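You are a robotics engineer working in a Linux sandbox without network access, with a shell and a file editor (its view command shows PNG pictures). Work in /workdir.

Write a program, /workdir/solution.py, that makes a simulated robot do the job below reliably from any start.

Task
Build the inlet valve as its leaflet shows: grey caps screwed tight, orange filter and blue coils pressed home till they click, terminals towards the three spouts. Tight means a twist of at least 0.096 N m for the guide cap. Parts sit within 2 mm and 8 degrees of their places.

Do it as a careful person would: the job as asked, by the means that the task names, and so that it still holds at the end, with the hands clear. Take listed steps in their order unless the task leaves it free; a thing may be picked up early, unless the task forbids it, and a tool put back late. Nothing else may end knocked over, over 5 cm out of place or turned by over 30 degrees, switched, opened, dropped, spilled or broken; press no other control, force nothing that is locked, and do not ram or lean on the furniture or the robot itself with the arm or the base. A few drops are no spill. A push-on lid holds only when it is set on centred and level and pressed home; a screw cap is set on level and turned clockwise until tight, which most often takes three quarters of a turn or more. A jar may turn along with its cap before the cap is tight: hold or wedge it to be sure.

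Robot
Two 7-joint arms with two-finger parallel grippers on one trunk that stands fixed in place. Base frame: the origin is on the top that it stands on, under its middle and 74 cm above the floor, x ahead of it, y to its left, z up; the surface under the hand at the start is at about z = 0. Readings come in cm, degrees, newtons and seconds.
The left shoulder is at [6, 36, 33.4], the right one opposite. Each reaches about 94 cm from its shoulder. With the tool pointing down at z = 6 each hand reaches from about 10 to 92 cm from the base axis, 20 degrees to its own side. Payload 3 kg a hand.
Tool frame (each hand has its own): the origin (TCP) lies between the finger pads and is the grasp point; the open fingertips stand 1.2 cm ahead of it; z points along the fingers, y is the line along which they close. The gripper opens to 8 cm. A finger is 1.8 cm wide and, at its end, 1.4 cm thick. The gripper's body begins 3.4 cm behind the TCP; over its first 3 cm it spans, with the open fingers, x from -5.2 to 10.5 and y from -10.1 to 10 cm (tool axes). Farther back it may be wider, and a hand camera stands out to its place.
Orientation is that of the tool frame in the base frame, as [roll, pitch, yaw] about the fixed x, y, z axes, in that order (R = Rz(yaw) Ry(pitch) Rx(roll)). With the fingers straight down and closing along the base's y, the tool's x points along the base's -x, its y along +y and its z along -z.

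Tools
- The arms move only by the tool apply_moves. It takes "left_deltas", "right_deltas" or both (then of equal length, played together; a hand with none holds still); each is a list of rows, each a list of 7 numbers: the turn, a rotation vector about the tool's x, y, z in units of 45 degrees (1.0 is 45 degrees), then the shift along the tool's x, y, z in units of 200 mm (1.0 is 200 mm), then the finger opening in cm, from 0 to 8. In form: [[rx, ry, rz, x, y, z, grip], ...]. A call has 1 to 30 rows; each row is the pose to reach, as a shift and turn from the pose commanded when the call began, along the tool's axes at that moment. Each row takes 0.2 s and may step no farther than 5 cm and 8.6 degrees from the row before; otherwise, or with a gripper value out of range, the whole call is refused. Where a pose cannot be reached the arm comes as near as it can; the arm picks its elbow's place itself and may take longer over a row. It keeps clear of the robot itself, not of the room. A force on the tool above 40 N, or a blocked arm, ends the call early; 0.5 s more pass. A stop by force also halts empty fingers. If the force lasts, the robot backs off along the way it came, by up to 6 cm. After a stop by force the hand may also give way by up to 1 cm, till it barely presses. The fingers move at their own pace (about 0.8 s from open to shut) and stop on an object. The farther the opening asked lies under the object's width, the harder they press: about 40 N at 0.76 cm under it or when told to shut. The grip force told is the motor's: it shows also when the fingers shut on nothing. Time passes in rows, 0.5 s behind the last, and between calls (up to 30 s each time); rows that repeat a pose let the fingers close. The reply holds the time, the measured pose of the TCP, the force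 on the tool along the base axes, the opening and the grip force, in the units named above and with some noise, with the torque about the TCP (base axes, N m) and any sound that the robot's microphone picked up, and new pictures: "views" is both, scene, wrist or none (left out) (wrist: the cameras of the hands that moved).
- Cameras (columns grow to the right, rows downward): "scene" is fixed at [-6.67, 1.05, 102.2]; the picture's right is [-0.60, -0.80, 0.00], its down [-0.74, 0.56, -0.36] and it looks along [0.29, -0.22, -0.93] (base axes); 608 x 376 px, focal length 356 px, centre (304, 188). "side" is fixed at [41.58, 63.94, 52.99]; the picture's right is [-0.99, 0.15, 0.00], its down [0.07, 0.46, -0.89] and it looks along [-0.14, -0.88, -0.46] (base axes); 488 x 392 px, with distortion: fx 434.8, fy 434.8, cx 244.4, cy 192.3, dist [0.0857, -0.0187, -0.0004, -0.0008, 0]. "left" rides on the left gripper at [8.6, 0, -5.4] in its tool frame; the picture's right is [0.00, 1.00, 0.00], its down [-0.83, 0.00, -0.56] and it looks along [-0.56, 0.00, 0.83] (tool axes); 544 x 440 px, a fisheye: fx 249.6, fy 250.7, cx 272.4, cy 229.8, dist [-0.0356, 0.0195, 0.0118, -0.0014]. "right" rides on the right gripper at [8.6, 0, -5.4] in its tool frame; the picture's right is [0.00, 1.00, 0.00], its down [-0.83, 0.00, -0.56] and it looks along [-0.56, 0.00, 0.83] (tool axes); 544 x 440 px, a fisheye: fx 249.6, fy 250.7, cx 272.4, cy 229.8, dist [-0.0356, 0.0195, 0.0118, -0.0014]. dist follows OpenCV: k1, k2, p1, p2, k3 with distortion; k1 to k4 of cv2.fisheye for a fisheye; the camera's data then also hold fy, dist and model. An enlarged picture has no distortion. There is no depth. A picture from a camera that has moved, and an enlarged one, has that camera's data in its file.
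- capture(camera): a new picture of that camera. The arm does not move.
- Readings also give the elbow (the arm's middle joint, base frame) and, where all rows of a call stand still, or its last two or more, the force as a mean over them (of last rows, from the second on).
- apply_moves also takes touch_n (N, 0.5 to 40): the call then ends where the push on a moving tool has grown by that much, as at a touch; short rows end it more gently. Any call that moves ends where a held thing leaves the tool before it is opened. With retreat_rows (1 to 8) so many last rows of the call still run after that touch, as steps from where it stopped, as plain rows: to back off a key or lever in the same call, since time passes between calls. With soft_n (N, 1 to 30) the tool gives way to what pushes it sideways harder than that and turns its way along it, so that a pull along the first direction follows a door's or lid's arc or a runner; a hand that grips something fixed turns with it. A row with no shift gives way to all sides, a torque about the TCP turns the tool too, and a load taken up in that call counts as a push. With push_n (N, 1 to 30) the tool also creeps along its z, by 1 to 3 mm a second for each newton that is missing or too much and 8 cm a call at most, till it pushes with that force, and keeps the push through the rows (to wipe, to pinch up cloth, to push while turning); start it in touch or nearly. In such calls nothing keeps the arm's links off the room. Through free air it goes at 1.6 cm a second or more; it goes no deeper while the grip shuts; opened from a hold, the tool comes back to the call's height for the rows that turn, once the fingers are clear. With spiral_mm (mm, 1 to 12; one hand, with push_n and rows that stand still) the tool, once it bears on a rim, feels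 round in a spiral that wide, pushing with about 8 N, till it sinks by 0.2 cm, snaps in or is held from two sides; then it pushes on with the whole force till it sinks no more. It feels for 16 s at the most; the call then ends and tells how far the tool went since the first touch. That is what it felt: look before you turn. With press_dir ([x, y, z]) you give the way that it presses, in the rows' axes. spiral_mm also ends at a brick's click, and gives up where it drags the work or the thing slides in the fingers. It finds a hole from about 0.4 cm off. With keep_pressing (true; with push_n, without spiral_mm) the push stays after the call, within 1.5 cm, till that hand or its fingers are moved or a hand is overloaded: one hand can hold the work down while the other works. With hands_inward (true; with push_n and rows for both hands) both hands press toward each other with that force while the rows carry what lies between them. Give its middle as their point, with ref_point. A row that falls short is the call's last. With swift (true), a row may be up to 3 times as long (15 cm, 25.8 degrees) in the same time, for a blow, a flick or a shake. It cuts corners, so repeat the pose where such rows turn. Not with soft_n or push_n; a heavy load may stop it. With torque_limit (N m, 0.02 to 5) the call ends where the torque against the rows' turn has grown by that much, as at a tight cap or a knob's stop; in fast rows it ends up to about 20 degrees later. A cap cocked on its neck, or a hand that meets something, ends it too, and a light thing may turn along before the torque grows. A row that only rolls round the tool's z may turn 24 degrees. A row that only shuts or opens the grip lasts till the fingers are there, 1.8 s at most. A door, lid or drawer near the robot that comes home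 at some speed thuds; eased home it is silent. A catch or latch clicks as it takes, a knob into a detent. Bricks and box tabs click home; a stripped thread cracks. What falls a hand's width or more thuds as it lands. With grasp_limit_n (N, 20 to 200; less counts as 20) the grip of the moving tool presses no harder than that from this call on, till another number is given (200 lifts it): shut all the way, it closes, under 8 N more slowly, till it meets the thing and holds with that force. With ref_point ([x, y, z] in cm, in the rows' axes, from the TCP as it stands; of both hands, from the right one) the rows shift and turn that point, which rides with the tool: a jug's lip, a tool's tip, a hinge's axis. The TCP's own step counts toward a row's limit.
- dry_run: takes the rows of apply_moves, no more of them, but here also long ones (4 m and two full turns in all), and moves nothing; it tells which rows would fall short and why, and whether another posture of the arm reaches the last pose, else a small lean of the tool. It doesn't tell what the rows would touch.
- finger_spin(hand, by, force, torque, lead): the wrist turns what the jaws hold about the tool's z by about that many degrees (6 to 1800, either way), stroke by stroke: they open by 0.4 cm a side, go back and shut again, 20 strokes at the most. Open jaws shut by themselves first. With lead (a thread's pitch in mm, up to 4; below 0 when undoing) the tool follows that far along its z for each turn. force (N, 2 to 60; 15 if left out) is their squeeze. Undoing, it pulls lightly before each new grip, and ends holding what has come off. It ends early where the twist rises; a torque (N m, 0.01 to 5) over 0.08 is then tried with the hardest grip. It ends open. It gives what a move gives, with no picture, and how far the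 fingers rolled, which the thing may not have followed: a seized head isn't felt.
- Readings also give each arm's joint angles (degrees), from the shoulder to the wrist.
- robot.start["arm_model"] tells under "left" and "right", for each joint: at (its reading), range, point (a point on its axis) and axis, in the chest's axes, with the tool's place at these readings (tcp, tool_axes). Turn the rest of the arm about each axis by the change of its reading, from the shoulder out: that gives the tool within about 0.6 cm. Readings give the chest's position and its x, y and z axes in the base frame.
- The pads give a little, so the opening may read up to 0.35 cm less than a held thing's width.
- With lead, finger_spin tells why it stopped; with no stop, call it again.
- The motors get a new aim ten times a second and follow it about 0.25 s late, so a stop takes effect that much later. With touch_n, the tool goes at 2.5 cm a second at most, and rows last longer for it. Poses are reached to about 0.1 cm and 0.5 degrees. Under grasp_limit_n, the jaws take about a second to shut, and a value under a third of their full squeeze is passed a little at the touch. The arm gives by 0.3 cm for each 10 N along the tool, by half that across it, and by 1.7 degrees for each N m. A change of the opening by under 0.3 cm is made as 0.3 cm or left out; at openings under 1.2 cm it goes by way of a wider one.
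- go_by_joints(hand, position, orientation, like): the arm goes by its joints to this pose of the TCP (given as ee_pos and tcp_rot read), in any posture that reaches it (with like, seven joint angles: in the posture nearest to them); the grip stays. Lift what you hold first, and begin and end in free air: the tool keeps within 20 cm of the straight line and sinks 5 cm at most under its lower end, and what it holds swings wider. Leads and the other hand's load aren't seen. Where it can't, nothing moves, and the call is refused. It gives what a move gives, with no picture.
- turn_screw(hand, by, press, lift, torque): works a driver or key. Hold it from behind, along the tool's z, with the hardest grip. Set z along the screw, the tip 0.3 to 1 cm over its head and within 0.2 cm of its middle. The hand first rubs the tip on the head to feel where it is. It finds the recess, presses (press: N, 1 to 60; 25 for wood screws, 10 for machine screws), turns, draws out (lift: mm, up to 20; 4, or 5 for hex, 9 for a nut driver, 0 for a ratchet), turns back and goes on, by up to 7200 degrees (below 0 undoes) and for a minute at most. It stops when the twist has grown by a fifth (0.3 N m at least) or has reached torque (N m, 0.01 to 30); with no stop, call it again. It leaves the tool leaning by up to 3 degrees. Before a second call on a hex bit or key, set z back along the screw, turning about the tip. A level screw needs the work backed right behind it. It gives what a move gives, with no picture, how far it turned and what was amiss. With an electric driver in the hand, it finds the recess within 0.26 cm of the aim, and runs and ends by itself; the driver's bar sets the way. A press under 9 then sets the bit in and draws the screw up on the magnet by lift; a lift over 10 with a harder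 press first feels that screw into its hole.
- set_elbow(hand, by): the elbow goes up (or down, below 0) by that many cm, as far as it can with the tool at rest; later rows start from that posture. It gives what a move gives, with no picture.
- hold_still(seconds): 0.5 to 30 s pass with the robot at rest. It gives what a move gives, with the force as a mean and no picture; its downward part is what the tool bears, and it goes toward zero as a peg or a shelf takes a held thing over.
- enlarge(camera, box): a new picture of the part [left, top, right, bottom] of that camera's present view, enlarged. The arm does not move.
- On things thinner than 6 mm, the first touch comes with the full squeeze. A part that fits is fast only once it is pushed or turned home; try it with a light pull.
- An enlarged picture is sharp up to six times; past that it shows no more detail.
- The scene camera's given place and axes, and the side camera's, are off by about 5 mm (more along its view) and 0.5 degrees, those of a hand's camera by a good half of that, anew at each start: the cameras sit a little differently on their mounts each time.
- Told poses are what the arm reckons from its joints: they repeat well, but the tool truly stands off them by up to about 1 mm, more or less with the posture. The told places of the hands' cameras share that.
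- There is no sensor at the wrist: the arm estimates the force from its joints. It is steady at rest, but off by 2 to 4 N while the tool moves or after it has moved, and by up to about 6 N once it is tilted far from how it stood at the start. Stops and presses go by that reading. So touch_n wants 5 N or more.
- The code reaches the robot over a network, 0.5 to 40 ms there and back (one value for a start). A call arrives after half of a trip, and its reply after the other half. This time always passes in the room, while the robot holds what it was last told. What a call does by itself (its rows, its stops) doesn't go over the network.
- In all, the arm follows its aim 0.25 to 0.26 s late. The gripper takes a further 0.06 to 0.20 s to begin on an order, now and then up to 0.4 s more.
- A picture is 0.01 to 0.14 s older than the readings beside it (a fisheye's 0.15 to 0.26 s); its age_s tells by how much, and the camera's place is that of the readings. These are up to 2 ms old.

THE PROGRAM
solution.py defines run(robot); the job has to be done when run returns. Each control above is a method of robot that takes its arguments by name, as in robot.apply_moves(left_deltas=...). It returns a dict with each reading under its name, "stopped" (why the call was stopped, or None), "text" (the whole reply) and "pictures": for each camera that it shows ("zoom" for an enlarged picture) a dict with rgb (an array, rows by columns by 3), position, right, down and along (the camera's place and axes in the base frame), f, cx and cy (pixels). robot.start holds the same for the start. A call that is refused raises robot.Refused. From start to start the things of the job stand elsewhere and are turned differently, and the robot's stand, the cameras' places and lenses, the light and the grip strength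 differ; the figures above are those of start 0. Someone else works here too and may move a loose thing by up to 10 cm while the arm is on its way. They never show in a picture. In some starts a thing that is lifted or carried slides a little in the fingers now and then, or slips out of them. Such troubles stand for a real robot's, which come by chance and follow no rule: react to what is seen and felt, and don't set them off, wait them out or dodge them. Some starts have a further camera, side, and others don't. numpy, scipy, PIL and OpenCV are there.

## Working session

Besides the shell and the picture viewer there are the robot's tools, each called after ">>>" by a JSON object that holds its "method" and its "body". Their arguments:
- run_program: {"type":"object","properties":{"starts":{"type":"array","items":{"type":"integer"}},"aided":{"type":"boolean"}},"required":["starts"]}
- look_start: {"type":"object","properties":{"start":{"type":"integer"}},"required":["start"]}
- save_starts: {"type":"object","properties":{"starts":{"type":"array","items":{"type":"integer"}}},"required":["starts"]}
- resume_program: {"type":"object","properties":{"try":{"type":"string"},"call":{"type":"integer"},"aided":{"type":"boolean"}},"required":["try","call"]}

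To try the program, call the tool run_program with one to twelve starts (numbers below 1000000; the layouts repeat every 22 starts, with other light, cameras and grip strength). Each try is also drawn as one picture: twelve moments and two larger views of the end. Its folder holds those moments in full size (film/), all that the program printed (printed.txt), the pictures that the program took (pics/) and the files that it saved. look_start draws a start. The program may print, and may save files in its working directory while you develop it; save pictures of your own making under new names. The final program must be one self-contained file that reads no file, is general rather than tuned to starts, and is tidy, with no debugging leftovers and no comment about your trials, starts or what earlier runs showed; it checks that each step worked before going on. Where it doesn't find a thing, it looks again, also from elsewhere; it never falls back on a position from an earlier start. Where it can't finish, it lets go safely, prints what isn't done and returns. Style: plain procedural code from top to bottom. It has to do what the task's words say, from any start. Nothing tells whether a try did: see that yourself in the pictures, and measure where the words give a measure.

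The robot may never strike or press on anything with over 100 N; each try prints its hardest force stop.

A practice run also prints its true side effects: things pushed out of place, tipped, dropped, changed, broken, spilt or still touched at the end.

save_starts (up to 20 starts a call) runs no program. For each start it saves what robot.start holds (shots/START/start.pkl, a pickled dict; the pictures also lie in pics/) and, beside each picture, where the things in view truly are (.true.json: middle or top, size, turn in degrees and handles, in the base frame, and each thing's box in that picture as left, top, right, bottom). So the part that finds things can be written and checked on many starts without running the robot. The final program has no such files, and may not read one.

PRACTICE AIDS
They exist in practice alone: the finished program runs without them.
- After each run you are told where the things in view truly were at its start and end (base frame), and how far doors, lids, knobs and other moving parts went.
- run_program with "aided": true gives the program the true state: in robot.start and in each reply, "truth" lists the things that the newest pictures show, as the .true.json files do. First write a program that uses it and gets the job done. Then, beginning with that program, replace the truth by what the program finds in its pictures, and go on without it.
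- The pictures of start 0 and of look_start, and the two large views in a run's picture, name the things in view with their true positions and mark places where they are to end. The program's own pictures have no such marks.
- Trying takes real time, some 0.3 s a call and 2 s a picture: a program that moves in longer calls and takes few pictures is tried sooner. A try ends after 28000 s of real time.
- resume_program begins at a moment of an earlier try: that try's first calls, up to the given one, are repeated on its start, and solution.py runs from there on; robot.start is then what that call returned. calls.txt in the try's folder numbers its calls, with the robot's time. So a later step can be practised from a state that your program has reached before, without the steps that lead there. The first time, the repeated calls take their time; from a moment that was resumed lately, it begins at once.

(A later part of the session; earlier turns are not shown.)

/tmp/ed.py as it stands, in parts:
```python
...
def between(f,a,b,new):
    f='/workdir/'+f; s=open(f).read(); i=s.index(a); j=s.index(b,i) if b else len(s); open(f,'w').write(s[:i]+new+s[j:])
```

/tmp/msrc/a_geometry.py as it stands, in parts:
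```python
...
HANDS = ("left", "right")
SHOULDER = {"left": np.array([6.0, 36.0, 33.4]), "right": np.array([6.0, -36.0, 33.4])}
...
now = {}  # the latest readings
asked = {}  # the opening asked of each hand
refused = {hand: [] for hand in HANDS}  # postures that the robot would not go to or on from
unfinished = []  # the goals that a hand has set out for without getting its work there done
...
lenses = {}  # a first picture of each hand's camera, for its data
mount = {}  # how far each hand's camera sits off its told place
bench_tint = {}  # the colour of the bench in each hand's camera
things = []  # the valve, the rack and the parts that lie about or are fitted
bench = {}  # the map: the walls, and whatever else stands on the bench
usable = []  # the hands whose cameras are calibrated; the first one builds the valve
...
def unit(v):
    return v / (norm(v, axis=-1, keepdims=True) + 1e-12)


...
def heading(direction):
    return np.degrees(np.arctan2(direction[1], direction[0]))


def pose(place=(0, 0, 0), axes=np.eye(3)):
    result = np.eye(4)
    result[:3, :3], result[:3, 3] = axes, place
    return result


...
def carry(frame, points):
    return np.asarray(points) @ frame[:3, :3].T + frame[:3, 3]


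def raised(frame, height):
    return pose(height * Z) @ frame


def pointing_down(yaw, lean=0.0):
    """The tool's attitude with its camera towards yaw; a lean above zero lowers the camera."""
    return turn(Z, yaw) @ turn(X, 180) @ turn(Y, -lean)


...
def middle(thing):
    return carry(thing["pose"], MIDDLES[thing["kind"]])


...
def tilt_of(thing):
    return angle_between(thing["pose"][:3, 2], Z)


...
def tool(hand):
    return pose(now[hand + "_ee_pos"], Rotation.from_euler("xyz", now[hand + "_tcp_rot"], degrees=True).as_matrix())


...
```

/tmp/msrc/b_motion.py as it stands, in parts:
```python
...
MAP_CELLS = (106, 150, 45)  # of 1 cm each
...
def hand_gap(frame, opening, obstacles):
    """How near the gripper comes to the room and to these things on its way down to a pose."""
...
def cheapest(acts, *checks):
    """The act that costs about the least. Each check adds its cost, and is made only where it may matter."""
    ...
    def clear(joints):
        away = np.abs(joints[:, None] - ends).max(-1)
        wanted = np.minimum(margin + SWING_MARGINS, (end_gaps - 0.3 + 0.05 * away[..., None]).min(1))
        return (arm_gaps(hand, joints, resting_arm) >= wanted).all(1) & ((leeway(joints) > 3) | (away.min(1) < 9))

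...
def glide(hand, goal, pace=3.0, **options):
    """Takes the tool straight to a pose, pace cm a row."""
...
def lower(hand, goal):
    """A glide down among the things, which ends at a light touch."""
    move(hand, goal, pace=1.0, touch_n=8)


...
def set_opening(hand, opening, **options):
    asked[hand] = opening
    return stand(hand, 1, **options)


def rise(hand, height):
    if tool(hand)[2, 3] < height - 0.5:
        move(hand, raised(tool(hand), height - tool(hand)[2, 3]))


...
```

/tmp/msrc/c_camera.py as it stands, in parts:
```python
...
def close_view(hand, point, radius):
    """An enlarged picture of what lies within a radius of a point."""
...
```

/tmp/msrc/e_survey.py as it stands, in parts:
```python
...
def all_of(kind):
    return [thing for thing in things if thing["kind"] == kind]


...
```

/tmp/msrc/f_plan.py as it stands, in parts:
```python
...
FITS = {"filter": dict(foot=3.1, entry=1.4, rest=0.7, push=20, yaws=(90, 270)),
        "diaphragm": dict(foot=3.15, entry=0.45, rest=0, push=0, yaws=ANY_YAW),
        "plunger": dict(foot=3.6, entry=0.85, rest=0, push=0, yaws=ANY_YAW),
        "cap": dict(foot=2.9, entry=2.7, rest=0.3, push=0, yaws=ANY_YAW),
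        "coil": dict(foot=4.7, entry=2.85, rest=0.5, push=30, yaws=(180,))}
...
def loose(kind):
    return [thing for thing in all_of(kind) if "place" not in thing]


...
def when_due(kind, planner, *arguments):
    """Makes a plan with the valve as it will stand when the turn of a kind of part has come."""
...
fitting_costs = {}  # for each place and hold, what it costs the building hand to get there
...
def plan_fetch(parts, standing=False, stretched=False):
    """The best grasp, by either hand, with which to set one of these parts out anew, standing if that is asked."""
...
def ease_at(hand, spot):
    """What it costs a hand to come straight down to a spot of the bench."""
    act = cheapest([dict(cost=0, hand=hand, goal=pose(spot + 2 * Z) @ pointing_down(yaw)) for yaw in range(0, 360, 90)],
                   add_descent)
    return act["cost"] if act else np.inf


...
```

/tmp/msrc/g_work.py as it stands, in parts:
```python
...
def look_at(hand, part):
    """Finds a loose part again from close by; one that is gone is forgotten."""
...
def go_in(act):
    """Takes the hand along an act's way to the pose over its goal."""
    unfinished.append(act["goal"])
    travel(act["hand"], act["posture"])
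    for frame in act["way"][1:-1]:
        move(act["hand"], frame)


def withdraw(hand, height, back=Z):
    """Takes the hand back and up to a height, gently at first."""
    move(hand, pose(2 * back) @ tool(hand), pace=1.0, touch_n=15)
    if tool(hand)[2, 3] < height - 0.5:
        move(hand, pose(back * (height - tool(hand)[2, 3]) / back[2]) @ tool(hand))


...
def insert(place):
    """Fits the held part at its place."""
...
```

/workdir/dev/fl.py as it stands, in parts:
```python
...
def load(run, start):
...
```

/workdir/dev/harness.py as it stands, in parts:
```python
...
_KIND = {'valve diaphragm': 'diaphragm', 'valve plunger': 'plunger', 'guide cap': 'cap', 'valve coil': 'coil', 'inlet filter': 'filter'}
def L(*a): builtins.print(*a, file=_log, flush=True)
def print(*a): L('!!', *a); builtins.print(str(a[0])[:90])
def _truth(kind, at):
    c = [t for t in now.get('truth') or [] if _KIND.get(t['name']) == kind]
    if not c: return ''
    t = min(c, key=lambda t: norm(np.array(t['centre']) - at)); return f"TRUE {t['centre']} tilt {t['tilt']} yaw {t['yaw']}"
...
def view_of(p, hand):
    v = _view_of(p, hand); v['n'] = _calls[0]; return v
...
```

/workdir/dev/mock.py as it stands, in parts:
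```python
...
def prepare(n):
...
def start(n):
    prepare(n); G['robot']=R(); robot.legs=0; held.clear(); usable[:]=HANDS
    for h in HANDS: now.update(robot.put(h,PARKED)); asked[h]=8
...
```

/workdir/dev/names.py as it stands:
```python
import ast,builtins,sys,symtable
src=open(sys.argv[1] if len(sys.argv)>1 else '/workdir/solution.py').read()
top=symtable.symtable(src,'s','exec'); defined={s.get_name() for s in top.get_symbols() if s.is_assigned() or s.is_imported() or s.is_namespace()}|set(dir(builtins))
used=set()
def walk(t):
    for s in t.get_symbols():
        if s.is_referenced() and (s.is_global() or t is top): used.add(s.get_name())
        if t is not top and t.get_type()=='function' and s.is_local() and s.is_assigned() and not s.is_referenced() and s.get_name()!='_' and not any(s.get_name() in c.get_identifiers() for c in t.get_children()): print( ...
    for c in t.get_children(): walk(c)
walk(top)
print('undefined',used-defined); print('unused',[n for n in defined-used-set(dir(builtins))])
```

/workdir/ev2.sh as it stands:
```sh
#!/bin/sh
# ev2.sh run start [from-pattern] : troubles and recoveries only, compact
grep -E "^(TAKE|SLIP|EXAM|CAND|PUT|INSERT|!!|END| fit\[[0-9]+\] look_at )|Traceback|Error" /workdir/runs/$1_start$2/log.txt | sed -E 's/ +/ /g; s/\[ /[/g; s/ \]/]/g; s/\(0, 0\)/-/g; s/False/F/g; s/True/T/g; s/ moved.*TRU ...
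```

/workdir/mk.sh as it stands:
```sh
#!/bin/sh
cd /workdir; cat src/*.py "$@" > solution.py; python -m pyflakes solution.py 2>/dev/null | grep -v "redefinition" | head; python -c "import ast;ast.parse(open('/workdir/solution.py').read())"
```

```bash
cd /workdir; cat dev/harness.py; cat ev3.sh; cat dev/mk2.sh; ls dev; cat dev/hard.py
```

```text
# ================================================================ dev harness
import pickle, time, re, traceback, builtins
np.set_printoptions(precision=2, suppress=True, linewidth=200)
_log = open('log.txt', 'w'); _views = []; _calls = [0]; _t0 = time.time()
_KIND = {'valve diaphragm': 'diaphragm', 'valve plunger': 'plunger', 'guide cap': 'cap', 'valve coil': 'coil', 'inlet filter': 'filter'}
def L(*a): builtins.print(*a, file=_log, flush=True)
def print(*a): L('!!', *a); builtins.print(str(a[0])[:90])
def _truth(kind, at):
    c = [t for t in now.get('truth') or [] if _KIND.get(t['name']) == kind]
    if not c: return ''
    t = min(c, key=lambda t: norm(np.array(t['centre']) - at)); return f"TRUE {t['centre']} tilt {t['tilt']} yaw {t['yaw']}"
_command = command
def command(name, **k):
    _calls[0] += 1
    try: r = _command(name, **k)
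    except Trouble as e: L(f'  #{_calls[0]} REFUSED', str(e)[:250], np.round(k.get('like', []))); raise
    h = k.get('hand') or k.get('camera') or next((h for h in HANDS if h + '_deltas' in k), None)
    if name in ('apply_moves', 'go_by_joints', 'finger_spin'):
        o = {a: b for a, b in k.items() if not a.endswith('deltas') and a not in ('hand', 'position', 'orientation', 'like')}
        extra = [l.split('; the commanded')[0].replace('the force on the tool changed by as much as was asked', 'TOUCH') for l in r['text'].split('\n') if l.strip() and not re.match(r'(left_|right_|time|chest|stops so far|about the tool|Picture|picture|left joints|right joints)', l)]
        d = f"dq {np.abs(joints_of(h) - k['like']).max():.0f}" if 'like' in k else f"n{len(k[h + '_deltas'])}" if name == 'apply_moves' else ''
        L(f"  #{_calls[0]} {r['time_s']:.0f}s {name[:2]} {h[0]} {d} {o or ''} {tool(h)[:3, 3]} q{joints_of(h).round().astype(int)} F{r[h + '_force']} op {r[h + '_opening']} {r[h + '_gripper_force']}", *[e[:330] for e in extra])
    return r
_view_of = view_of
def view_of(p, hand):
    v = _view_of(p, hand); v['n'] = _calls[0]; return v
def _slim(v): return {k: x for k, x in v.items() if k in ('position','right','down','along','f','fy','cx','cy','dist','model','hand','told','tool','opening','n','aim','posture')}
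_fit = fit
def fit(views, thing, leeways, **k):
    import sys; who = sys._getframe(2).f_code.co_name; p0 = thing['pose'].copy(); m0 = middle(thing)
    if who in ('best_fit', 'examine'): return _fit(views, thing, leeways, **k)
    rec = dict(who=who, views=[_slim(v) for v in views], kind=thing['kind'], start=p0, things=[dict(t) for t in things if t is not thing], mount=dict(mount), tint=dict(bench_tint), truth=now.get('truth'), leeways=leeways, k=k)
    s = _fit(views, thing, leeways, **k); rec.update(end=thing['pose'].copy(), share=s); _views.append(rec)
    A = k.get('axes', np.eye(3))
    L(f" fit[{len(_views) - 1}] {who} {thing['kind']} share {s:.2f} at {middle(thing)} tilt {tilt_of(thing):.1f} moved {(middle(thing) - m0) @ A} {spin_of(thing['pose'] @ inv(p0)) @ A}", _truth(thing['kind'], middle(thing)) if who != 'find' else '')
    return s
_best_fit = best_fit
def best_fit(view, thing, shifts, leeways, **k):
    import sys; who = sys._getframe(1).f_code.co_name; p0 = thing['pose'].copy(); m0 = middle(thing)
    rec = dict(who=who, views=[_slim(view)], kind=thing['kind'], start=p0, things=[dict(t) for t in things if t is not thing], mount=dict(mount), tint=dict(bench_tint), truth=now.get('truth'), leeways=leeways, k=k, shifts=shifts)
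    s, p = _best_fit(view, thing, shifts, leeways, **k); rec.update(end=p, share=s); _views.append(rec)
    A = k.get('axes', np.eye(3)); t = dict(thing, pose=p)
    L(f" fit[{len(_views) - 1}] {who} {thing['kind']} share {s:.2f} at {middle(t)} tilt {tilt_of(t):.1f} moved {(middle(t) - m0) @ A} {spin_of(p @ inv(p0)) @ A}", _truth(thing['kind'], middle(t)))
    return s, p
_search = search
def search(view, kind, place, radius):
    import sys; who = sys._getframe(2).f_code.co_name
    s, f = _search(view, kind, place, radius)
    if who == 'look_at': L(f" search {who[:7]} {kind} {s:.2f} {carry(f, MIDDLES[kind])} off {norm((carry(f, MIDDLES[kind]) - place)[:2]):.2f} tilt {angle_between(f[:3, 2], Z):.0f}")
    return s, f
_take = take
def take(p):
    L(f"TAKE {p['kind']} {p['hand']} at {middle(p['part'])} hold {p['hold']} {p['manner'][1]} {p['manner'][3:]} lean {np.degrees(np.arcsin(-p['goal'][2, 0])):.0f} fits {p['fits']} cost {p['cost']:.1f} open {p['opening']:.1f} way {len(p['way'])} h{p['way'][-2][2, 3]:.0f} #{_calls[0]} real {time.time() - _t0:.0f}"); _take(p)
_plan_put_down = plan_put_down
def plan_put_down():
    a = _plan_put_down()
    if a: L(f"PUT {held['kind']} at {np.array(a['spot'])} lean {np.degrees(np.arcsin(-a['goal'][2, 0])):.0f} tilt {angle_between((a['goal'] @ held['inside'])[:3, 2], Z):.0f} cost {a['cost']:.1f} goal z {a['goal'][2, 3]:.2f} #{_calls[0]}")
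    return a
_insert = insert
def insert(place): L('INSERT', place, f'#{_calls[0]}'); _insert(place)
_press_home = press_home
def press_home(hand, goal, *a):
    L(' goal', goal[:3, 3]); r = _press_home(hand, goal, *a); L(' LEFT', held['kind'], tool(hand)[:3, 3] - goal[:3, 3], r); return r
_choose_builder = choose_builder
def choose_builder():
    _choose_builder(); bench['BUILT'] = 1; pickle.dump([{k: x for k, x in v.items() if k != 'colours'} for v in bench['survey']], open('survey.pkl', 'wb')); L('BUILDER', usable, {h: (mount[h][:3, 3], spin_of(mount[h])) for h in HANDS}, bench['side wall'], bench['far wall'], len(things), f'real {time.time() - _t0:.0f}')
    pickle.dump((things, dict({k: v for k, v in bench.items() if k not in ('views', 'distance', 'survey')}, real=1, usable=usable, views=[_slim(v) for v in bench['views']], mount=mount, tint=bench_tint)), open('stock.pkl', 'wb'))
_exams = []; _seen = []
_two_views = two_views
def two_views(*a):
    v = _two_views(*a); _seen[:] = v or []; return v
_examine = examine
def examine(kind, frames):
    _seen.clear(); t0 = time.process_time(); p = _examine(kind, frames)
    if p is None: L('EXAM none', carry(frames[0], MIDDLES[kind]), _truth(kind, frames[0][:3, 3])); return p
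    _exams.append(dict(kind=kind, frames=frames, views=[_slim(v) for v in _seen], things=[dict(t) for t in things], mount=dict(mount), tint=dict(bench_tint), truth=now.get('truth'), result=dict(p)))
    L(f"EXAM[{len(_exams) - 1}] {kind} n{len(frames)} share {p['share']:.2f} at {middle(p)} tilt {tilt_of(p):.0f} {p.get('propped')}", _truth(kind, middle(p)), f'{time.process_time() - t0:.0f}s'); return p
_likely_matches = likely_matches
def likely_matches(kind, views):
    m = _likely_matches(kind, views)
    if 'BUILT' in bench:
        _exams.append(dict(kind=kind, scan=[_slim(v) for v in views], things=[dict(t) for t in things], mount=dict(mount), tint=dict(bench_tint), truth=now.get('truth')))
        L(f"CAND[{len(_exams) - 1}] {kind} {len(m)}", *[f"{s:.2f}{carry(f, MIDDLES[kind])[:2].round(1)}" for s, f, v in m[:6]], [t['centre'] for t in now.get('truth') or [] if _KIND.get(t['name']) == kind and not any(norm(np.array(t['centre']) - middle(k)) < 0.9 for k in all_of(kind))])
    return m
_states = {}
_STATE = ('things', 'bench', 'mount', 'bench_tint', 'asked', 'held', 'usable', 'refused', 'fitting_costs', 'unfinished', 'given_up')
_next_step = next_step
def next_step(place):
    st = {k: globals()[k] for k in _STATE}; st['bench'] = {k: v for k, v in bench.items() if k not in ('views', 'distance', 'survey')}
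    _states[_calls[0]] = pickle.dumps(st); L(f'STEP #{_calls[0]}'); _next_step(place)
import resource
_cpu = {}
def _timed(name):
    f = globals()[name]
    def g(*a, **k):
        t = time.process_time()
        try: return f(*a, **k)
        finally: _cpu[name] = _cpu.get(name, 0) + time.process_time() - t
    globals()[name] = g
for _n in ('take_stock', 'plan_put_down', 'plan_fetch', 'plan_direct', 'plan_fitting', 'route', 'fit', 'search', 'draw_map', 'command'): _timed(_n)
RESUME = None
_run = run
def _resume(r):
    global robot
    robot = r; folder, call = RESUME
    states, lens = pickle.load(open(f'/workdir/runs/{folder}/states.pkl', 'rb'))
    for k, v in pickle.loads(states[call]).items(): globals()[k].extend(v) if isinstance(v, list) else globals()[k].update(v)
    lenses.update(lens); now.update(r.start, settled=False); _calls[0] = call; bench['views'] = []; bench['survey'] = pickle.load(open(f'/workdir/runs/{folder}/survey.pkl', 'rb')); pickle.dump(bench['survey'], open('survey.pkl', 'wb')); draw_map([])
    build(); clear_hands()
def run(r):
    try: _resume(r) if RESUME else _run(r)
    except Exception: L(traceback.format_exc()); builtins.print(traceback.format_exc()[-300:])
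    pickle.dump((_states, lenses), open('states.pkl', 'wb')); pickle.dump(_views, open('fits.pkl', 'wb')); pickle.dump(_exams, open('exams.pkl', 'wb')); L(f"END {now['time_s']:.0f}s real {time.time() - _t0:.0f} cpu {time.process_time():.0f} rss {resource.getrusage(0).ru_maxrss >> 10}", {k: round(v) for k, v in _cpu.items()})
#!/bin/sh
cd /workdir; r=$1; shift; for s in "$@"; do echo == $s; ./ev2.sh $r $s 125 | grep -v -E "^INSERT|fits T| t0\.[0-9] TRUE|^CAND|^END|stopped: slip" | sed -E 's/ fits F//; s/ hold / h/; s/ share / /; s/ goal z.*#/ #/; s/ yaw / y/; s/ at \[/ [/; s/the fingers did not close on the/NOCLOSE/; s/is no longer where it was/GONE/; s/was stopped in row . \(.* hand\): the force on the tool changed.*/TOUCH/; s/ \(- - F\)//; s/ open [0-9.]+//' | awk '!/^EXAM/ || $4>0.5' | head -${N:-40}; done
#!/bin/bash
# run the mock on the given layouts, two at a time
cd /workdir; export OMP_NUM_THREADS=1 OPENBLAS_NUM_THREADS=1; mkdir -p /tmp/mock; rm -rf /tmp/msrc; cp -r src /tmp/msrc; export SRC=/tmp/msrc
printf '%s\n' "$@" | xargs -P2 -I{} sh -c 'timeout 500 python dev/mock.py {} > /tmp/mock/{}.txt 2>&1'
for n in "$@"; do cat /tmp/mock/$n.txt | tr '\n' ' ' | cut -c1-600; echo; done | grep .
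collect.py
diag.py
dr.py
dry.py
ed.py
fl.py
hard.py
harness.py
layouts.pkl
legs.py
lib.py
maps.py
mk2.sh
mock.py
mock0.py
mounts.pkl
mounts2.pkl
names.py
ov.py
ref3.py
slides.py
st.py
stock0.pkl
stock1.pkl
stock10.pkl
stock11.pkl
stock12.pkl
stock13.pkl
stock14.pkl
stock15.pkl
stock16.pkl
stock17.pkl
stock18.pkl
stock19.pkl
stock2.pkl
stock20.pkl
stock21.pkl
stock3.pkl
stock4.pkl
stock5.pkl
stock6.pkl
stock7.pkl
stock8.pkl
stock9.pkl
why.py
x1.py
x2.py
x3.py
x4.py
import sys; sys.path.insert(0,'/workdir/dev')
import mock
from mock import *
def cats(hand,q):
    c=balls_at(hand,q); r=BALLS[:,4]; f,s=BALL_PAIRS
    own=(norm(c[:,f]-c[:,s],axis=-1)-r[f]-r[s]).min(1)
    par=((cdist(c.reshape(-1,3),balls_at(other(hand),PARKED)[0])-r).min(-1).reshape(c.shape[:2])-r).min(1)
    m=(BALL_LINK>=2)&~OF_HAND; fs=(free_space(c)-r)[:,m].min(1); st=(distances(SHAPES['stand'],c).min(-1)-r)[:,m].min(1)
    return np.c_[own,par-.8,fs-1,st-2.7,leeway(q)/3]
def hard(n,x,y,z=1.8):
    start(n); print('#',n,x,y,f'r={np.hypot(x-6,y+36):.1f} az={np.degrees(np.arctan2(y+36,x-6)):.0f}')
    others=[t for t in things if norm(middle(t)[:2]-(x,y))>1.5]
    az=np.degrees(np.arctan2(y+36,x-6))
    for hand in HANDS:
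        res=[]
        for dy in range(0,360,10):
            for lean in range(-55,30,5):
                g=pose((x,y,z))@pointing_down(az+dy,lean)
                pts=carry(g,hand_model(3.0)[1])
                if pts[:,2].min()<.1: continue
                hs=(distances(SHAPES['stand'],pts)).min()
                if hs<1: continue
                q=postures(hand,g)
                if not len(q): continue
                c=cats(hand,q); k=c.min(1).argmax()
                hg=min([2]+[gap_between(*hand_model(3.0),g,t) for t in others if norm(middle(t)-g[:3,3])<RADII[t['kind']]+15])
                res.append((min(c[k].min(),hs-3,hg*3,free_space(pts).min()),dy,lean,round(hs-3,1),round(hg,1),round(free_space(pts).min(),1),c[k],q[k].round()))
        res.sort(key=lambda r:-r[0])
        print(' ',hand,'ok:',sum(r[0]>0.3 for r in res),'yaws',sorted({r[1] for r in res if r[0]>0.3}))
        for r in res[:2]: print('    ',round(r[0],1),*r[1:])
if __name__=='__main__':
  for a in [(9,17.8,-35.1),(13,8.5,-24.2),(17,17.9,-33.9),(5,18,-38.8),(0,12.3,-25.2),(16,18.5,-37.8),(13,17.4,-41.6),(10,11.7,-47.7),(3,18.7,-32.9),(3,17.5,-42.9),(7,17.1,-45.3),(2,12.4,-49.4),(14,16.5,-25.8),(14,19.2,-55.1)][int(sys.argv[1])::2]: hard(*a)
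```

```bash
cd /workdir; cat dev/mock.py; cat dev/x4.py; cat ev2.sh; cat dev/fl.py
```

```text
"""kinematic mock with true perception: python dev/mock.py starts..."""
import sys,time,pickle,glob,os
G=globals()
exec(compile(''.join(open(f).read() for f in sorted(glob.glob(os.environ.get('SRC','/workdir/src')+'/*.py'))),'src','exec'),G)
np.set_printoptions(precision=1,suppress=True,linewidth=200)
ROWS=pickle.load(open('/workdir/dev/layouts.pkl','rb')); KINDS={'ragm':'diaphragm',' cap':'cap','coil':'coil','lter':'filter'}
RY={r[0]:r[4] for r in ROWS}
def prepare(n):
    n=int(n); m=n if n<16 else next(k for k in range(16) if RY[k]==RY[n])
    a,b=pickle.load(open(f'/workdir/dev/stock{m}.pkl','rb')); things[:]=[dict(t,propped=t['kind']=='plunger') for t in a]; bench.clear(); bench.update(b); fitting_costs.clear(); ease_at.cache_clear()
    for h in HANDS: refused[h].clear(); unfinished.clear()
    bench['side wall']=RY[n]-58; g=map_grid(1); H=bench['heights']
    if 'real' not in bench:
        D=ndimage.distance_transform_edt(H>0); ry=RY[n]
        H=np.where(g[...,1]>ry+6,np.minimum(H,5+1.8*D),np.minimum(H,1+3.5*D))
    bench["distance"]=ndimage.distance_transform_edt(H[...,None]<=np.arange(MAP_CELLS[2]))-.5
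    if n>15:
        things[:]=[t for t in things if t['kind'] in('valve','rack','plunger')]
        for r in ROWS:
            if r[0]==n:
                k=KINDS[r[1]]; A=turn(Z,r[6]+YAW0[k])@turn(Y,110.5 if r[5]>100 else r[5]); things.append(dict(kind=k,pose=resting(k,A,r[2:4])))
YAW0={'diaphragm':0,'cap':0,'coil':270,'filter':0}
def clipped(h,q,g):
    for _ in range(12):
        q,e=follow(h,q,g)
        if leeway(q)>=0: break
        q=np.clip(q,*LIMITS.T); e=norm(tool_at(h,q)[:3,3]-g[:3,3])
    return q,e
class R:
    class Refused(Exception): pass
    def put(s,hand,q):
        T=tool_at(hand,q); return {hand+'_joint angles':list(q),hand+'_ee_pos':T[:3,3],hand+'_tcp_rot':Rotation.from_matrix(T[:3,:3]).as_euler('xyz',degrees=True),'stopped':None,hand+'_force':[0,0,0],hand+'_opening':2,'text':''}
    def apply_moves(s,**k):
        for h in HANDS:
            if h+'_deltas' in k:
                T=tool(h); q=joints_of(h)[None]; assert len(k[h+'_deltas'])<=30
                for r in k[h+'_deltas']: q,e=clipped(h,q,T@pose(np.array(r[3:6])*20)@turn(np.array(r[:3]),45))
                if e>.1 or leeway(q)<0: print('[SHORT]',e,q,end='')
                return s.put(h,q[0])
    def go_by_joints(s,hand,position,orientation,like): s.legs+=1; return s.put(hand,np.array(like))
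    def hold_still(s,**k): return {'text':''}
def fake():
    G.update(snapped=lambda:True,look_at=lambda h,p:None,grips_part=lambda h,w:True,look_at_held=lambda:1,seen_shift=lambda h,p:np.eye(4),tighten=lambda h,c:c.update(tight=True),check_fitted=lambda h,p:True,look_for=lambda k:sys.exit(print('LOST',k)))
    t=take; pp=plan_put_down
    def take2(p):
        lean=np.degrees(np.arcsin(-p['goal'][2,0]))
        if not(p['fits'] and p['cost']<6): print(f"{p['kind'][:3]}{p['hand'][0].upper()}{p['cost']:.0f}"+('' if p['fits'] else f"*({p['hold']},{lean:.0f}"+(f",s{p['manner'][1]}" if p['manner'][1] else '')+(f",{p['manner'][3:]}".replace(' ','') if p['manner'][3:]!=((0,0),(0,0),False) else '')+')')+('' if p['way'][-2][2,3]>13 else f"h{p['way'][-2][2,3]:.0f}")+'E'*(len(p['way'])>2)+(f"o{p['opening']-p['width']:.1f}" if p['opening']-p['width']<1.5 else ''),end=' ',flush=True)
        t(p)
    def pp2():
        a=pp()
        if a: print(f">t{angle_between((a['goal']@held['inside'])[:3,2],Z):.0f}",end=' ')
        return a
    G.update(take=take2,plan_put_down=pp2,press_home=lambda h,g,k:glide(h,g) or 1,MOST_TROUBLES=2,MOST_STEPS=60)
def start(n):
    prepare(n); G['robot']=R(); robot.legs=0; held.clear(); usable[:]=HANDS
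    for h in HANDS: now.update(robot.put(h,PARKED)); asked[h]=8
if __name__=='__main__':
    fake()
    for n in sys.argv[1:]:
        start(n); t0=time.process_time()
        now['time_s']=0; choose_builder(); print('\n#',n,usable[0],end=': '); build(); print('| legs',robot.legs,f'{time.process_time()-t0:.0f}s',sum(bool(part_at(p)) for p in PLACES),[(t['kind'],middle(t)[:2].round(1).tolist()) for t in loose(next_place()[0])] if next_place() else '',end='')


# ---- forced slips in the real flow (dev only)
_ODDS = dict(filter=0.4, diaphragm=0.4, plunger=0.65, cap=0.6, coil=0.3)
_LAST = 8; _REAL = 2900
_arm = {}; _rng = []
MOST_TROUBLES = 22
_take4 = take
def take(plan):
    if not _rng: _rng.append(np.random.default_rng(int(abs(middle(all_of('coil')[0])[0] * 1e5))))
    key = next_place()
    if plan['kind'] == key[0] and key not in _arm:
        _arm[key] = True; _arm['count'] = int(_rng[0].integers(2, 10)) if _rng[0].random() < _ODDS[key[0]] else 0
    _take4(plan)
_command4 = command
def command(name, **k):
    h = held.get('hand')
    moving = h and (name == 'go_by_joints' and k['hand'] == h or name == 'apply_moves' and np.abs(np.array(k.get(h + '_deltas', [[0] * 7]))[:, :6]).max() > 0.02)
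    if moving and _arm.get('count'):
        _arm['count'] -= 1
        if not _arm['count']:
            L('SLIP', held['kind'], carry(tool(h) @ held['inside'], MIDDLES[held['kind']]))
            set_opening(h, held['width'] + 1.5); r = set_opening(h, 0.0); r['stopped'] = now['stopped'] = 'stopped: the held thing left the tool'
            return r
    return _command4(name, **k)
def build():
    troubles = 0
    for _ in range(MOST_STEPS):
        place = next_place()
        if place is None or PLACES.index(place) >= _LAST or troubles > MOST_TROUBLES or time.time() - _t0 > _REAL: return
        troubles += not worked(next_step, place)
#!/bin/sh
# ev2.sh run start [from-pattern] : troubles and recoveries only, compact
grep -E "^(TAKE|SLIP|EXAM|CAND|PUT|INSERT|!!|END| fit\[[0-9]+\] look_at )|Traceback|Error" /workdir/runs/$1_start$2/log.txt | sed -E 's/ +/ /g; s/\[ /[/g; s/ \]/]/g; s/\(0, 0\)/-/g; s/False/F/g; s/True/T/g; s/ moved.*TRUE/ TRUE/; s/ way [0-9] h[0-9]+//; s/diaphragm/dia/g; s/plunger/plu/g; s/look_at //; s/ real [0-9]+$//; s/([0-9]\.[0-9])[0-9]+\]/\1]/g; s/, / /g; s/tilt /t/g;s/the held thing left the tool.*/slip/' | grep -v -E "^CAND\[[0-9]+\] [a-z]+ 0 " | cut -c1-${3:-135}
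"""load fits of a run; S = namespace of the source"""
import pickle, glob, json, sys, os, numpy as np, cv2
from PIL import Image
S = {}
exec(compile(''.join(open(f).read() for f in sorted(glob.glob('/workdir/src/*.py'))), 'src', 'exec'), S)
np.set_printoptions(precision=2, suppress=True, linewidth=200)
def load(run, start):
    d = f'/workdir/runs/{run}_start{start}/'
    recs = pickle.load(open(d + 'fits.pkl', 'rb'))
    metas = {f: json.load(open(f)) for f in sorted(glob.glob(d + 'pics/*.json')) if 'true' not in f}
    def pic(v):
        best = min(metas, key=lambda f: np.abs(np.array(metas[f]['position']) - v['position']).sum() + np.abs(np.array(metas[f]['along']) - v['along']).sum() * 10 + abs(metas[f]['f'] - v['f']) / 100 + abs(metas[f]['cx'] - v['cx']) / 100+ abs(metas[f]['cy'] - v['cy']) / 100)
        return dict(v, rgb=np.array(Image.open(best[:-5] + '.png').convert('RGB')), file=best)
    def get(i):
        r = dict(recs[i]); r['views'] = [pic(v) for v in r['views']]
        S['things'][:] = [dict(t) for t in r['things']]; S['mount'].update(r['mount']); S['bench_tint'].update(r['tint'])
        return r
    return recs, get
def draw(view, thing, colour=(0, 255, 0), img=None, scale=1):
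    img = cv2.resize(view['rgb'], None, fx=scale, fy=scale) if img is None else img
    pts, _ = S['seen_edges'](view, thing)
    for u, v in S['pixels'](view, S['carry'](thing['pose'], pts)) * scale: cv2.circle(img, (int(round(u)), int(round(v))), 1, colour, -1)
    return img
def sheet(imgs, name, cols=4, size=400):
    imgs = [cv2.resize(i, (size, size), interpolation=cv2.INTER_AREA) for i in imgs]
    while len(imgs) % cols: imgs.append(imgs[0] * 0)
    Image.fromarray(np.vstack([np.hstack(imgs[i:i + cols]) for i in range(0, len(imgs), cols)])).save('/workdir/v/' + name + '.png')
```

```bash
cd /workdir; python - <<'E'
exec(open('/workdir/dev/ed.py').read())
between('dev/mock.py','def prepare(n):',"YAW0=",'''def prepare(n):
    n=int(n)
    a,b=pickle.load(open(f'/workdir/dev/stock{n}.pkl','rb')); things[:]=[dict(t,propped=t['kind']=='plunger') for t in a]; bench.clear(); bench.update(b); fitting_costs.clear(); ease_at.cache_clear()
    for h in HANDS: refused[h].clear(); unfinished.clear()
    bench["distance"]=ndimage.distance_transform_edt(bench['heights'][...,None]<=np.arange(MAP_CELLS[2]))-.5
''')
E
cat dev/ed.py; sed -n 5,16p dev/mock.py
cat > dev/enum.py <<'E'
import sys; sys.path.remove('/workdir/dev'); sys.path.append('/workdir/dev')
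E
rm dev/enum.py
cat > dev/hardlist.py <<'E'
import sys; sys.path.insert(0,'/workdir/dev')
from mock import *
for n in sys.argv[1:]:
    start(n); usable[:]=bench['usable']; out=[]
    for p in [p for k in FITS for p in loose(k) if k!='plunger']:
        if when_due(p['kind'],plan_fetch,[p]): continue
        first=plan_fetch([p]); m=middle(p)
        d=m[:2]-(6,-36); ax=p['pose'][:3,2] if tilt_of(p)>20 else p['pose'][:3,0]
        out.append(f"{p['kind'][:4]}({m[0]:.1f},{m[1]:.1f}) r{norm(d):.1f} az{heading(d):.0f} t{tilt_of(p):.0f} dir{heading(ax):.0f}"+(f" early{first['cost']:.0f}" if first else ' HARD'))
    print(n,usable[0][0],f"wall {bench['side wall']:.0f}",'valve',middle(all_of('valve')[0])[:2].round(0),'; '.join(out),flush=True)
E
export OMP_NUM_THREADS=1 OPENBLAS_NUM_THREADS=1
(time (python dev/hardlist.py 0 1 2 3 4 5 6 7 8 9 10 > /tmp/h1.txt 2>&1 & python dev/hardlist.py 11 12 13 14 15 16 17 18 19 20 21 > /tmp/h2.txt 2>&1; wait)) 2>&1 | grep real; cat /tmp/h1.txt /tmp/h2.txt
```

```text
def sub(f,a,b):
    f='/workdir/'+f; s=open(f).read(); assert s.count(a)==1,(f,a,s.count(a)); open(f,'w').write(s.replace(a,b))
def between(f,a,b,new):
    f='/workdir/'+f; s=open(f).read(); i=s.index(a); j=s.index(b,i) if b else len(s); open(f,'w').write(s[:i]+new+s[j:])
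np.set_printoptions(precision=1,suppress=True,linewidth=200)
ROWS=pickle.load(open('/workdir/dev/layouts.pkl','rb')); KINDS={'ragm':'diaphragm',' cap':'cap','coil':'coil','lter':'filter'}
RY={r[0]:r[4] for r in ROWS}
def prepare(n):
    n=int(n)
    a,b=pickle.load(open(f'/workdir/dev/stock{n}.pkl','rb')); things[:]=[dict(t,propped=t['kind']=='plunger') for t in a]; bench.clear(); bench.update(b); fitting_costs.clear(); ease_at.cache_clear()
    for h in HANDS: refused[h].clear(); unfinished.clear()
    bench["distance"]=ndimage.distance_transform_edt(bench['heights'][...,None]<=np.arange(MAP_CELLS[2]))-.5
YAW0={'diaphragm':0,'cap':0,'coil':270,'filter':0}
def clipped(h,q,g):
    for _ in range(12):
        q,e=follow(h,q,g)
real	2m24.811s
0 l wall -54 valve [ 28. -19.] coil(12.4,-25.2) r12.6 az59 t0 dir134 HARD
1 r wall -79 valve [ 32. -44.] coil(19.1,-36.9) r13.2 az-4 t0 dir70 HARD
2 l wall -59 valve [ 32. -23.] cap(12.3,-49.3) r14.7 az-65 t111 dir-149 HARD; coil(21.8,-34.9) r15.9 az4 t0 dir143 early9
3 l wall -70 valve [ 32. -33.] diap(18.6,-32.7) r13.0 az14 t0 dir-0 HARD
4 l wall -59 valve [ 32. -23.] coil(22.4,-38.8) r16.7 az-10 t0 dir-114 HARD
5 l wall -69 valve [ 32. -34.] coil(20.6,-63.0) r30.7 az-62 t0 dir-159 HARD; coil(17.7,-38.8) r12.1 az-14 t0 dir38 HARD
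6 r wall -74 valve [ 33. -39.] 
7 r wall -79 valve [ 33. -44.] coil(17.3,-45.5) r14.7 az-40 t0 dir-177 early12
8 r wall -79 valve [ 32. -43.] coil(18.0,-43.9) r14.4 az-33 t0 dir180 early15
9 l wall -59 valve [ 32. -23.] coil(26.8,-54.0) r27.4 az-41 t0 dir149 HARD; coil(17.7,-35.1) r11.7 az5 t0 dir175 HARD
10 r wall -79 valve [ 32. -43.] diap(11.7,-47.6) r12.9 az-64 t0 dir0 HARD
11 l wall -59 valve [ 32. -23.] coil(17.7,-33.8) r11.9 az11 t0 dir30 HARD
12 l wall -59 valve [ 32. -24.] 
13 l wall -59 valve [ 32. -24.] cap(17.3,-41.7) r12.6 az-27 t110 dir77 HARD; coil(18.1,-51.3) r19.5 az-52 t0 dir-101 HARD
14 l wall -59 valve [ 32. -23.] coil(16.6,-25.8) r14.7 az44 t0 dir-33 HARD; coil(19.2,-55.0) r23.2 az-55 t0 dir156 HARD
15 r wall -79 valve [ 32. -43.] cap(19.8,-37.0) r13.9 az-4 t110 dir121 HARD
16 r wall -79 valve [ 32. -43.] cap(18.5,-37.7) r12.6 az-8 t110 dir62 HARD
17 l wall -54 valve [ 27. -18.] diap(17.9,-33.9) r12.1 az10 t0 dir-0 HARD
18 l wall -59 valve [ 32. -23.] coil(20.4,-27.3) r16.9 az31 t0 dir-132 early3
19 l wall -58 valve [ 33. -23.] cap(34.9,-56.8) r35.5 az-36 t110 dir-120 HARD; coil(22.7,-52.3) r23.4 az-44 t0 dir-148 HARD
20 l wall -59 valve [ 32. -23.] cap(19.1,-47.6) r17.5 az-42 t110 dir91 HARD; coil(15.9,-24.7) r15.1 az49 t0 dir-23 HARD
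21 l wall -54 valve [ 27. -18.] cap(20.7,-41.7) r15.8 az-21 t110 dir-112 HARD; coil(20.1,-34.4) r14.2 az6 t0 dir13 early5; coil(25.9,-33.6) r20.0 az7 t0 dir-85 early10
```

```bash
cd /workdir; cat > dev/x5.py <<'E'


# ---- skip the survey: begin from a saved stock (dev only)
def _from_stock(r):
    global robot
    robot = r; now.update(r.start, settled=True)
    for hand in HANDS:
        asked[hand], mount[hand] = 8.0, np.eye(4); lenses[hand] = view_of(r.start["pictures"][hand], hand)
    true = np.array([t['centre'][:2] for t in r.start['truth'] if _KIND.get(t['name']) in ('coil', 'cap', 'diaphragm')])
    def miss(n):
        a, b = pickle.load(open(f'/workdir/dev/stock{n}.pkl', 'rb'))
        return cdist(true, [middle(t)[:2] for t in a]).min(1).mean()
    n = min(range(22), key=miss); a, b = pickle.load(open(f'/workdir/dev/stock{n}.pkl', 'rb')); L('LAYOUT', n, miss(n))
    things[:] = [dict(t, propped=t['kind'] == 'plunger') for t in a]; bench.update(b); mount.update(b['mount']); bench_tint.update(b['tint']); usable[:] = b['usable']
    bench['views'] = []; bench['survey'] = []; bench['BUILT'] = 1
    bench["distance"] = ndimage.distance_transform_edt(bench['heights'][..., None] <= np.arange(MAP_CELLS[2])) - .5
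    for hand in HANDS: rise(hand, 38)
def _run(r):
    _from_stock(r); experiment()
E
cat > /tmp/e1.py <<'E'
def experiment():
    part = min(loose('coil'), key=lambda p: norm(middle(p)[:2] - (6, -36)))
    out = unit((part['pose'][:3, 3] - SHOULDER['right']) * (1, 1, 0))
    acts = []
    for hand in usable:
        for dy in range(-30, 31, 10):
            for flip, leans in ((0, (0, 10, 20, 25, 30, 35)), (180, (-30, -40, -50))):
                for lean in leans:
                    for back in (0.9, 0.7, 0, -0.7):
                        att = pointing_down(heading(out) + dy + flip, lean)
                        tip = np.array([0.88 * np.sign(lean), 0, 1.2])
                        goal = pose(part['pose'][:3, 3] + 2.8 * Z - back * out - carry(att, tip)) @ att
                        if hand_gap(goal, 0.5, [t for t in things if t is not part]) > 0.1:
                            acts.append(dict(cost=abs(lean) / 20 + abs(dy) / 20 + 2 * (0.9 - back), hand=hand, goal=goal, opening=0.5, info=(dy, lean, back)))
    act = cheapest(acts, add_descent); hand = act['hand']; L('DRAG', hand, act['info'], act['cost'], len(acts))
    set_opening(hand, 4.0); go_in(act); before = part['pose'].copy()
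    try: look_at(hand, part)
    except Trouble as e: L(e); return
    goal = pose((part['pose'] - before)[:3, 3] * (1, 1, 0)) @ act['goal']
    set_opening(hand, 0.3)
    lower(hand, raised(goal, 1))
    glide(hand, raised(goal, -0.6), pace=0.12, touch_n=6); L('touch', tool(hand)[:3, 3] - goal[:3, 3])
    for k in range(3):
        glide(hand, pose(1.3 * out) @ tool(hand), pace=0.25)
        close_view(hand, middle(part), 6); L(_truth('coil', middle(part)))
    withdraw(hand, 10); close_view(hand, middle(part), 8); L(_truth('coil', middle(part)))
E
./mk.sh dev/harness.py dev/x5.py /tmp/e1.py; python dev/names.py
```

```text
unused local hand_solids half
unused local edges_of x
unused local edges_of y
unused local edges_of foot
unused local edges_of top
unused local edges_of side
unused local hand_gap solids
unused local reach good
unused local edge_maps xy
unused local edge_maps total
unused local outline hx
unused local outline hy
unused local outline c
unused local outline s
unused local calibrate yaw
unused local take_stock x
unused local take_stock yaw
unused local when_due due
unused local plan_put_down leans
unused local choose_builder hardest
unused local hardest place
unused local poses_like sight
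unused local two_views yaw
unused local miss b
unused local experiment k
undefined set()
unused []
```

>>> {"method": "run_program", "body": {"starts": [0,5,9,11], "aided": true}}

```text
start 0: the program ran to its end; ended at 34 s after 25 calls; force stops 0; side effects: none; picture: runs/039_start0/film.png
truly, at the start (base frame, cm): valve diaphragm middle [20.8, 10.5, 0.7], turned 129.0 degrees; valve plunger middle [20.3, 4.0, 1.9], turned 90.0 degrees; valve diaphragm middle [14.2, -17.5, 0.7], turned -150.0 degrees; valve plunger middle [24.5, 4.0, 1.9], turned 90.0 degrees; valve diaphragm middle [21.3, -3.0, 0.7], turned -49.0 degrees; valve plunger middle [28.7, 4.0, 1.9], turned 90.0 degrees; guide cap middle [36.0, -17.1, 1.3], turned 77.0 degrees; valve coil middle [38.2, -33.8, 1.4], turned -114.0 degrees; guide cap middle [29.8, -36.8, 1.3], turned -108.0 degrees; valve coil middle [12.3, -25.2, 1.4], turned -136.0 degrees; guide cap middle [36.9, -27.1, 1.3], turned 175.0 degrees; valve coil middle [27.6, -47.3, 1.4], turned -175.0 degrees; inlet filter middle [31.6, 13.0, 1.4], turned -97.0 degrees; valve leaflet middle [56.2, -19.1, 13.3], turned -85.0 degrees; blue plug middle [27.4, 16.8, 3.1], turned 90.0 degrees; brown plug middle [23.6, 16.8, 3.1], turned 90.0 degrees
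truly, at the end (base frame, cm): valve diaphragm middle [20.8, 10.5, 0.7], turned 129.0 degrees; valve plunger middle [20.3, 4.0, 1.9], turned 90.0 degrees; valve diaphragm middle [14.2, -17.5, 0.7], turned -150.0 degrees; valve plunger middle [24.5, 4.0, 1.9], turned 90.0 degrees; valve diaphragm middle [21.3, -3.0, 0.7], turned -49.0 degrees; valve plunger middle [28.7, 4.0, 1.9], turned 90.0 degrees; guide cap middle [36.0, -17.1, 1.3], turned 77.0 degrees; valve coil middle [38.2, -33.8, 1.4], turned -114.0 degrees; guide cap middle [29.8, -36.8, 1.3], turned -108.0 degrees; valve coil middle [10.2, -19.5, 1.4], turned -152.0 degrees; guide cap middle [36.9, -27.1, 1.3], turned 175.0 degrees; valve coil middle [27.6, -47.3, 1.4], turned -175.0 degrees; inlet filter middle [31.6, 13.0, 1.4], turned -97.0 degrees; black plug middle [16.0, 16.8, 3.1], turned 90.0 degrees; green plug middle [19.8, 16.8, 3.1], turned 90.0 degrees; brown plug middle [23.6, 16.8, 3.1], turned 90.0 degrees

start 5: the program ran to its end; ended at 2 s after 2 calls; force stops 0; side effects: none; picture: runs/039_start5/film.png
truly, at the start (base frame, cm): valve diaphragm middle [10.8, -19.8, 0.7], turned 148.0 degrees; valve plunger middle [25.3, -11.0, 1.9], turned 90.0 degrees; valve diaphragm middle [36.1, -17.5, 0.7], turned -95.0 degrees; valve plunger middle [29.5, -11.0, 1.9], turned 90.0 degrees; valve diaphragm middle [20.4, -20.7, 0.7], turned -141.0 degrees; valve plunger middle [33.7, -11.0, 1.9], turned 90.0 degrees; guide cap middle [28.3, -46.9, 1.3], turned -53.0 degrees; valve coil middle [18.0, -38.8, 1.4], turned 129.0 degrees; guide cap middle [45.7, -57.1, 1.3], turned 22.0 degrees; valve coil middle [20.8, -62.9, 1.4], turned -69.0 degrees; guide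 cap middle [30.4, -52.1, 1.3], turned 19.0 degrees; valve coil middle [56.5, -61.0, 1.4], turned 82.0 degrees; inlet filter middle [36.3, -52.4, 1.4], turned 92.0 degrees; valve leaflet middle [57.8, -29.6, 13.3], turned -84.0 degrees; blue plug middle [32.4, 1.8, 3.1], turned 90.0 degrees; brown plug middle [28.6, 1.8, 3.1], turned 90.0 degrees
truly, at the end (base frame, cm): valve diaphragm middle [10.8, -19.8, 0.7], turned 148.0 degrees; valve plunger middle [25.3, -11.0, 1.9], turned 90.0 degrees; valve diaphragm middle [36.1, -17.5, 0.7], turned -95.0 degrees; valve plunger middle [29.5, -11.0, 1.9], turned 90.0 degrees; valve diaphragm middle [20.4, -20.7, 0.7], turned -141.0 degrees; valve plunger middle [33.7, -11.0, 1.9], turned 90.0 degrees; guide cap middle [28.3, -46.9, 1.3], turned -53.0 degrees; valve coil middle [18.0, -38.8, 1.4], turned 129.0 degrees; guide cap middle [45.7, -57.1, 1.3], turned 22.0 degrees; valve coil middle [20.8, -62.9, 1.4], turned -69.0 degrees; guide cap middle [30.4, -52.1, 1.3], turned 19.0 degrees; valve coil middle [56.5, -61.0, 1.4], turned 82.0 degrees; inlet filter middle [36.3, -52.4, 1.4], turned 92.0 degrees; valve leaflet middle [57.8, -29.6, 13.3], turned -84.0 degrees; blue plug middle [32.4, 1.8, 3.1], turned 90.0 degrees
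                    ~~~~~~~~~~^^
  File "solution.py", line 2133, in experiment
    act = cheapest(acts, add_descent); hand = act['hand']; L('DRAG', hand, act['info'], act['cost'], len(acts))
                                              ~~~^^^^^^^^
TypeError: 'NoneType' object is not subscriptable

start 9: the program ran to its end; ended at 35 s after 24 calls; force stops 0; side effects: none; picture: runs/039_start9/film.png
truly, at the start (base frame, cm): valve diaphragm middle [21.3, -14.7, 0.7], turned -152.0 degrees; valve plunger middle [25.3, -1.0, 1.9], turned 90.0 degrees; valve diaphragm middle [44.2, -16.4, 0.7], turned -57.0 degrees; valve plunger middle [29.5, -1.0, 1.9], turned 90.0 degrees; valve diaphragm middle [40.2, -1.4, 0.7], turned 119.0 degrees; valve plunger middle [33.7, -1.0, 1.9], turned 90.0 degrees; guide cap middle [29.9, -9.0, 1.3], turned 59.0 degrees; valve coil middle [26.9, -54.0, 1.4], turned -121.0 degrees; guide cap middle [43.0, -40.6, 1.3], turned -89.0 degrees; valve coil middle [13.9, -21.9, 1.4], turned 175.0 degrees; guide cap middle [32.0, -42.6, 1.3], turned 34.0 degrees; valve coil middle [17.8, -35.1, 1.4], turned -95.0 degrees; inlet filter middle [18.0, -3.6, 1.4], turned -47.0 degrees; valve leaflet middle [60.7, -14.1, 13.3], turned -93.0 degrees; blue plug middle [32.4, 11.8, 3.1], turned 90.0 degrees; brown plug middle [28.6, 11.8, 3.1], turned 90.0 degrees
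truly, at the end (base frame, cm): valve diaphragm middle [21.3, -14.7, 0.7], turned -152.0 degrees; valve plunger middle [25.3, -1.0, 1.9], turned 90.0 degrees; valve diaphragm middle [44.2, -16.4, 0.7], turned -57.0 degrees; valve plunger middle [29.5, -1.0, 1.9], turned 90.0 degrees; valve diaphragm middle [40.2, -1.4, 0.7], turned 119.0 degrees; valve plunger middle [33.7, -1.0, 1.9], turned 90.0 degrees; guide cap middle [29.9, -9.0, 1.3], turned 59.0 degrees; valve coil middle [26.9, -54.0, 1.4], turned -121.0 degrees; guide cap middle [43.0, -40.6, 1.3], turned -89.0 degrees; valve coil middle [13.9, -21.9, 1.4], turned 175.0 degrees; guide cap middle [32.0, -42.6, 1.3], turned 34.0 degrees; valve coil middle [17.9, -35.0, 1.4], turned -94.0 degrees; inlet filter middle [18.0, -3.6, 1.4], turned -47.0 degrees; valve leaflet middle [60.7, -14.1, 13.3], turned -93.0 degrees

start 11: the program ran to its end; ended at 3 s after 2 calls; force stops 0; side effects: none; picture: runs/039_start11/film.png
truly, at the start (base frame, cm): valve diaphragm middle [39.6, -4.9, 0.7], turned 25.0 degrees; valve plunger middle [25.3, -1.0, 1.9], turned 90.0 degrees; valve diaphragm middle [23.5, -39.1, 0.7], turned 75.0 degrees; valve plunger middle [29.5, -1.0, 1.9], turned 90.0 degrees; valve diaphragm middle [18.8, -7.2, 0.7], turned -125.0 degrees; valve plunger middle [33.7, -1.0, 1.9], turned 90.0 degrees; guide cap middle [28.4, -49.0, 1.3], turned 163.0 degrees; valve coil middle [17.8, -33.9, 1.4], turned 120.0 degrees; guide cap middle [43.9, -19.8, 1.3], turned -99.0 degrees; valve coil middle [18.5, -25.7, 1.4], turned -133.0 degrees; guide cap middle [53.0, -45.5, 1.3], turned 153.0 degrees; valve coil middle [42.4, -40.8, 1.4], turned 119.0 degrees;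 inlet filter middle [46.9, -27.0, 1.4], turned -120.0 degrees; valve leaflet middle [60.4, -17.7, 13.3], turned -91.0 degrees; blue plug middle [32.4, 11.8, 3.1], turned 90.0 degrees; brown plug middle [28.6, 11.8, 3.1], turned 90.0 degrees
truly, at the end (base frame, cm): valve diaphragm middle [39.6, -4.9, 0.7], turned 25.0 degrees; valve plunger middle [25.3, -1.0, 1.9], turned 90.0 degrees; valve diaphragm middle [23.5, -39.1, 0.7], turned 75.0 degrees; valve plunger middle [29.5, -1.0, 1.9], turned 90.0 degrees; valve diaphragm middle [18.8, -7.2, 0.7], turned -125.0 degrees; valve plunger middle [33.7, -1.0, 1.9], turned 90.0 degrees; guide cap middle [28.4, -49.0, 1.3], turned 163.0 degrees; valve coil middle [17.8, -33.9, 1.4], turned 120.0 degrees; guide cap middle [43.9, -19.8, 1.3], turned -99.0 degrees; valve coil middle [18.5, -25.7, 1.4], turned -133.0 degrees; guide cap middle [53.0, -45.5, 1.3], turned 153.0 degrees; valve coil middle [42.4, -40.8, 1.4], turned 119.0 degrees; inlet filter middle [46.9, -27.0, 1.4], turned -120.0 degrees; valve leaflet middle [60.4, -17.7, 13.3], turned -91.0 degrees; blue plug middle [32.4, 11.8, 3.1], turned 90.0 degrees
                    ~~~~~~~~~~^^
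  File "solution.py", line 2133, in experiment
    act = cheapest(acts, add_descent); hand = act['hand']; L('DRAG', hand, act['info'], act['cost'], len(acts))
                                              ~~~^^^^^^^^
TypeError: 'NoneType' object is not subscriptable
```

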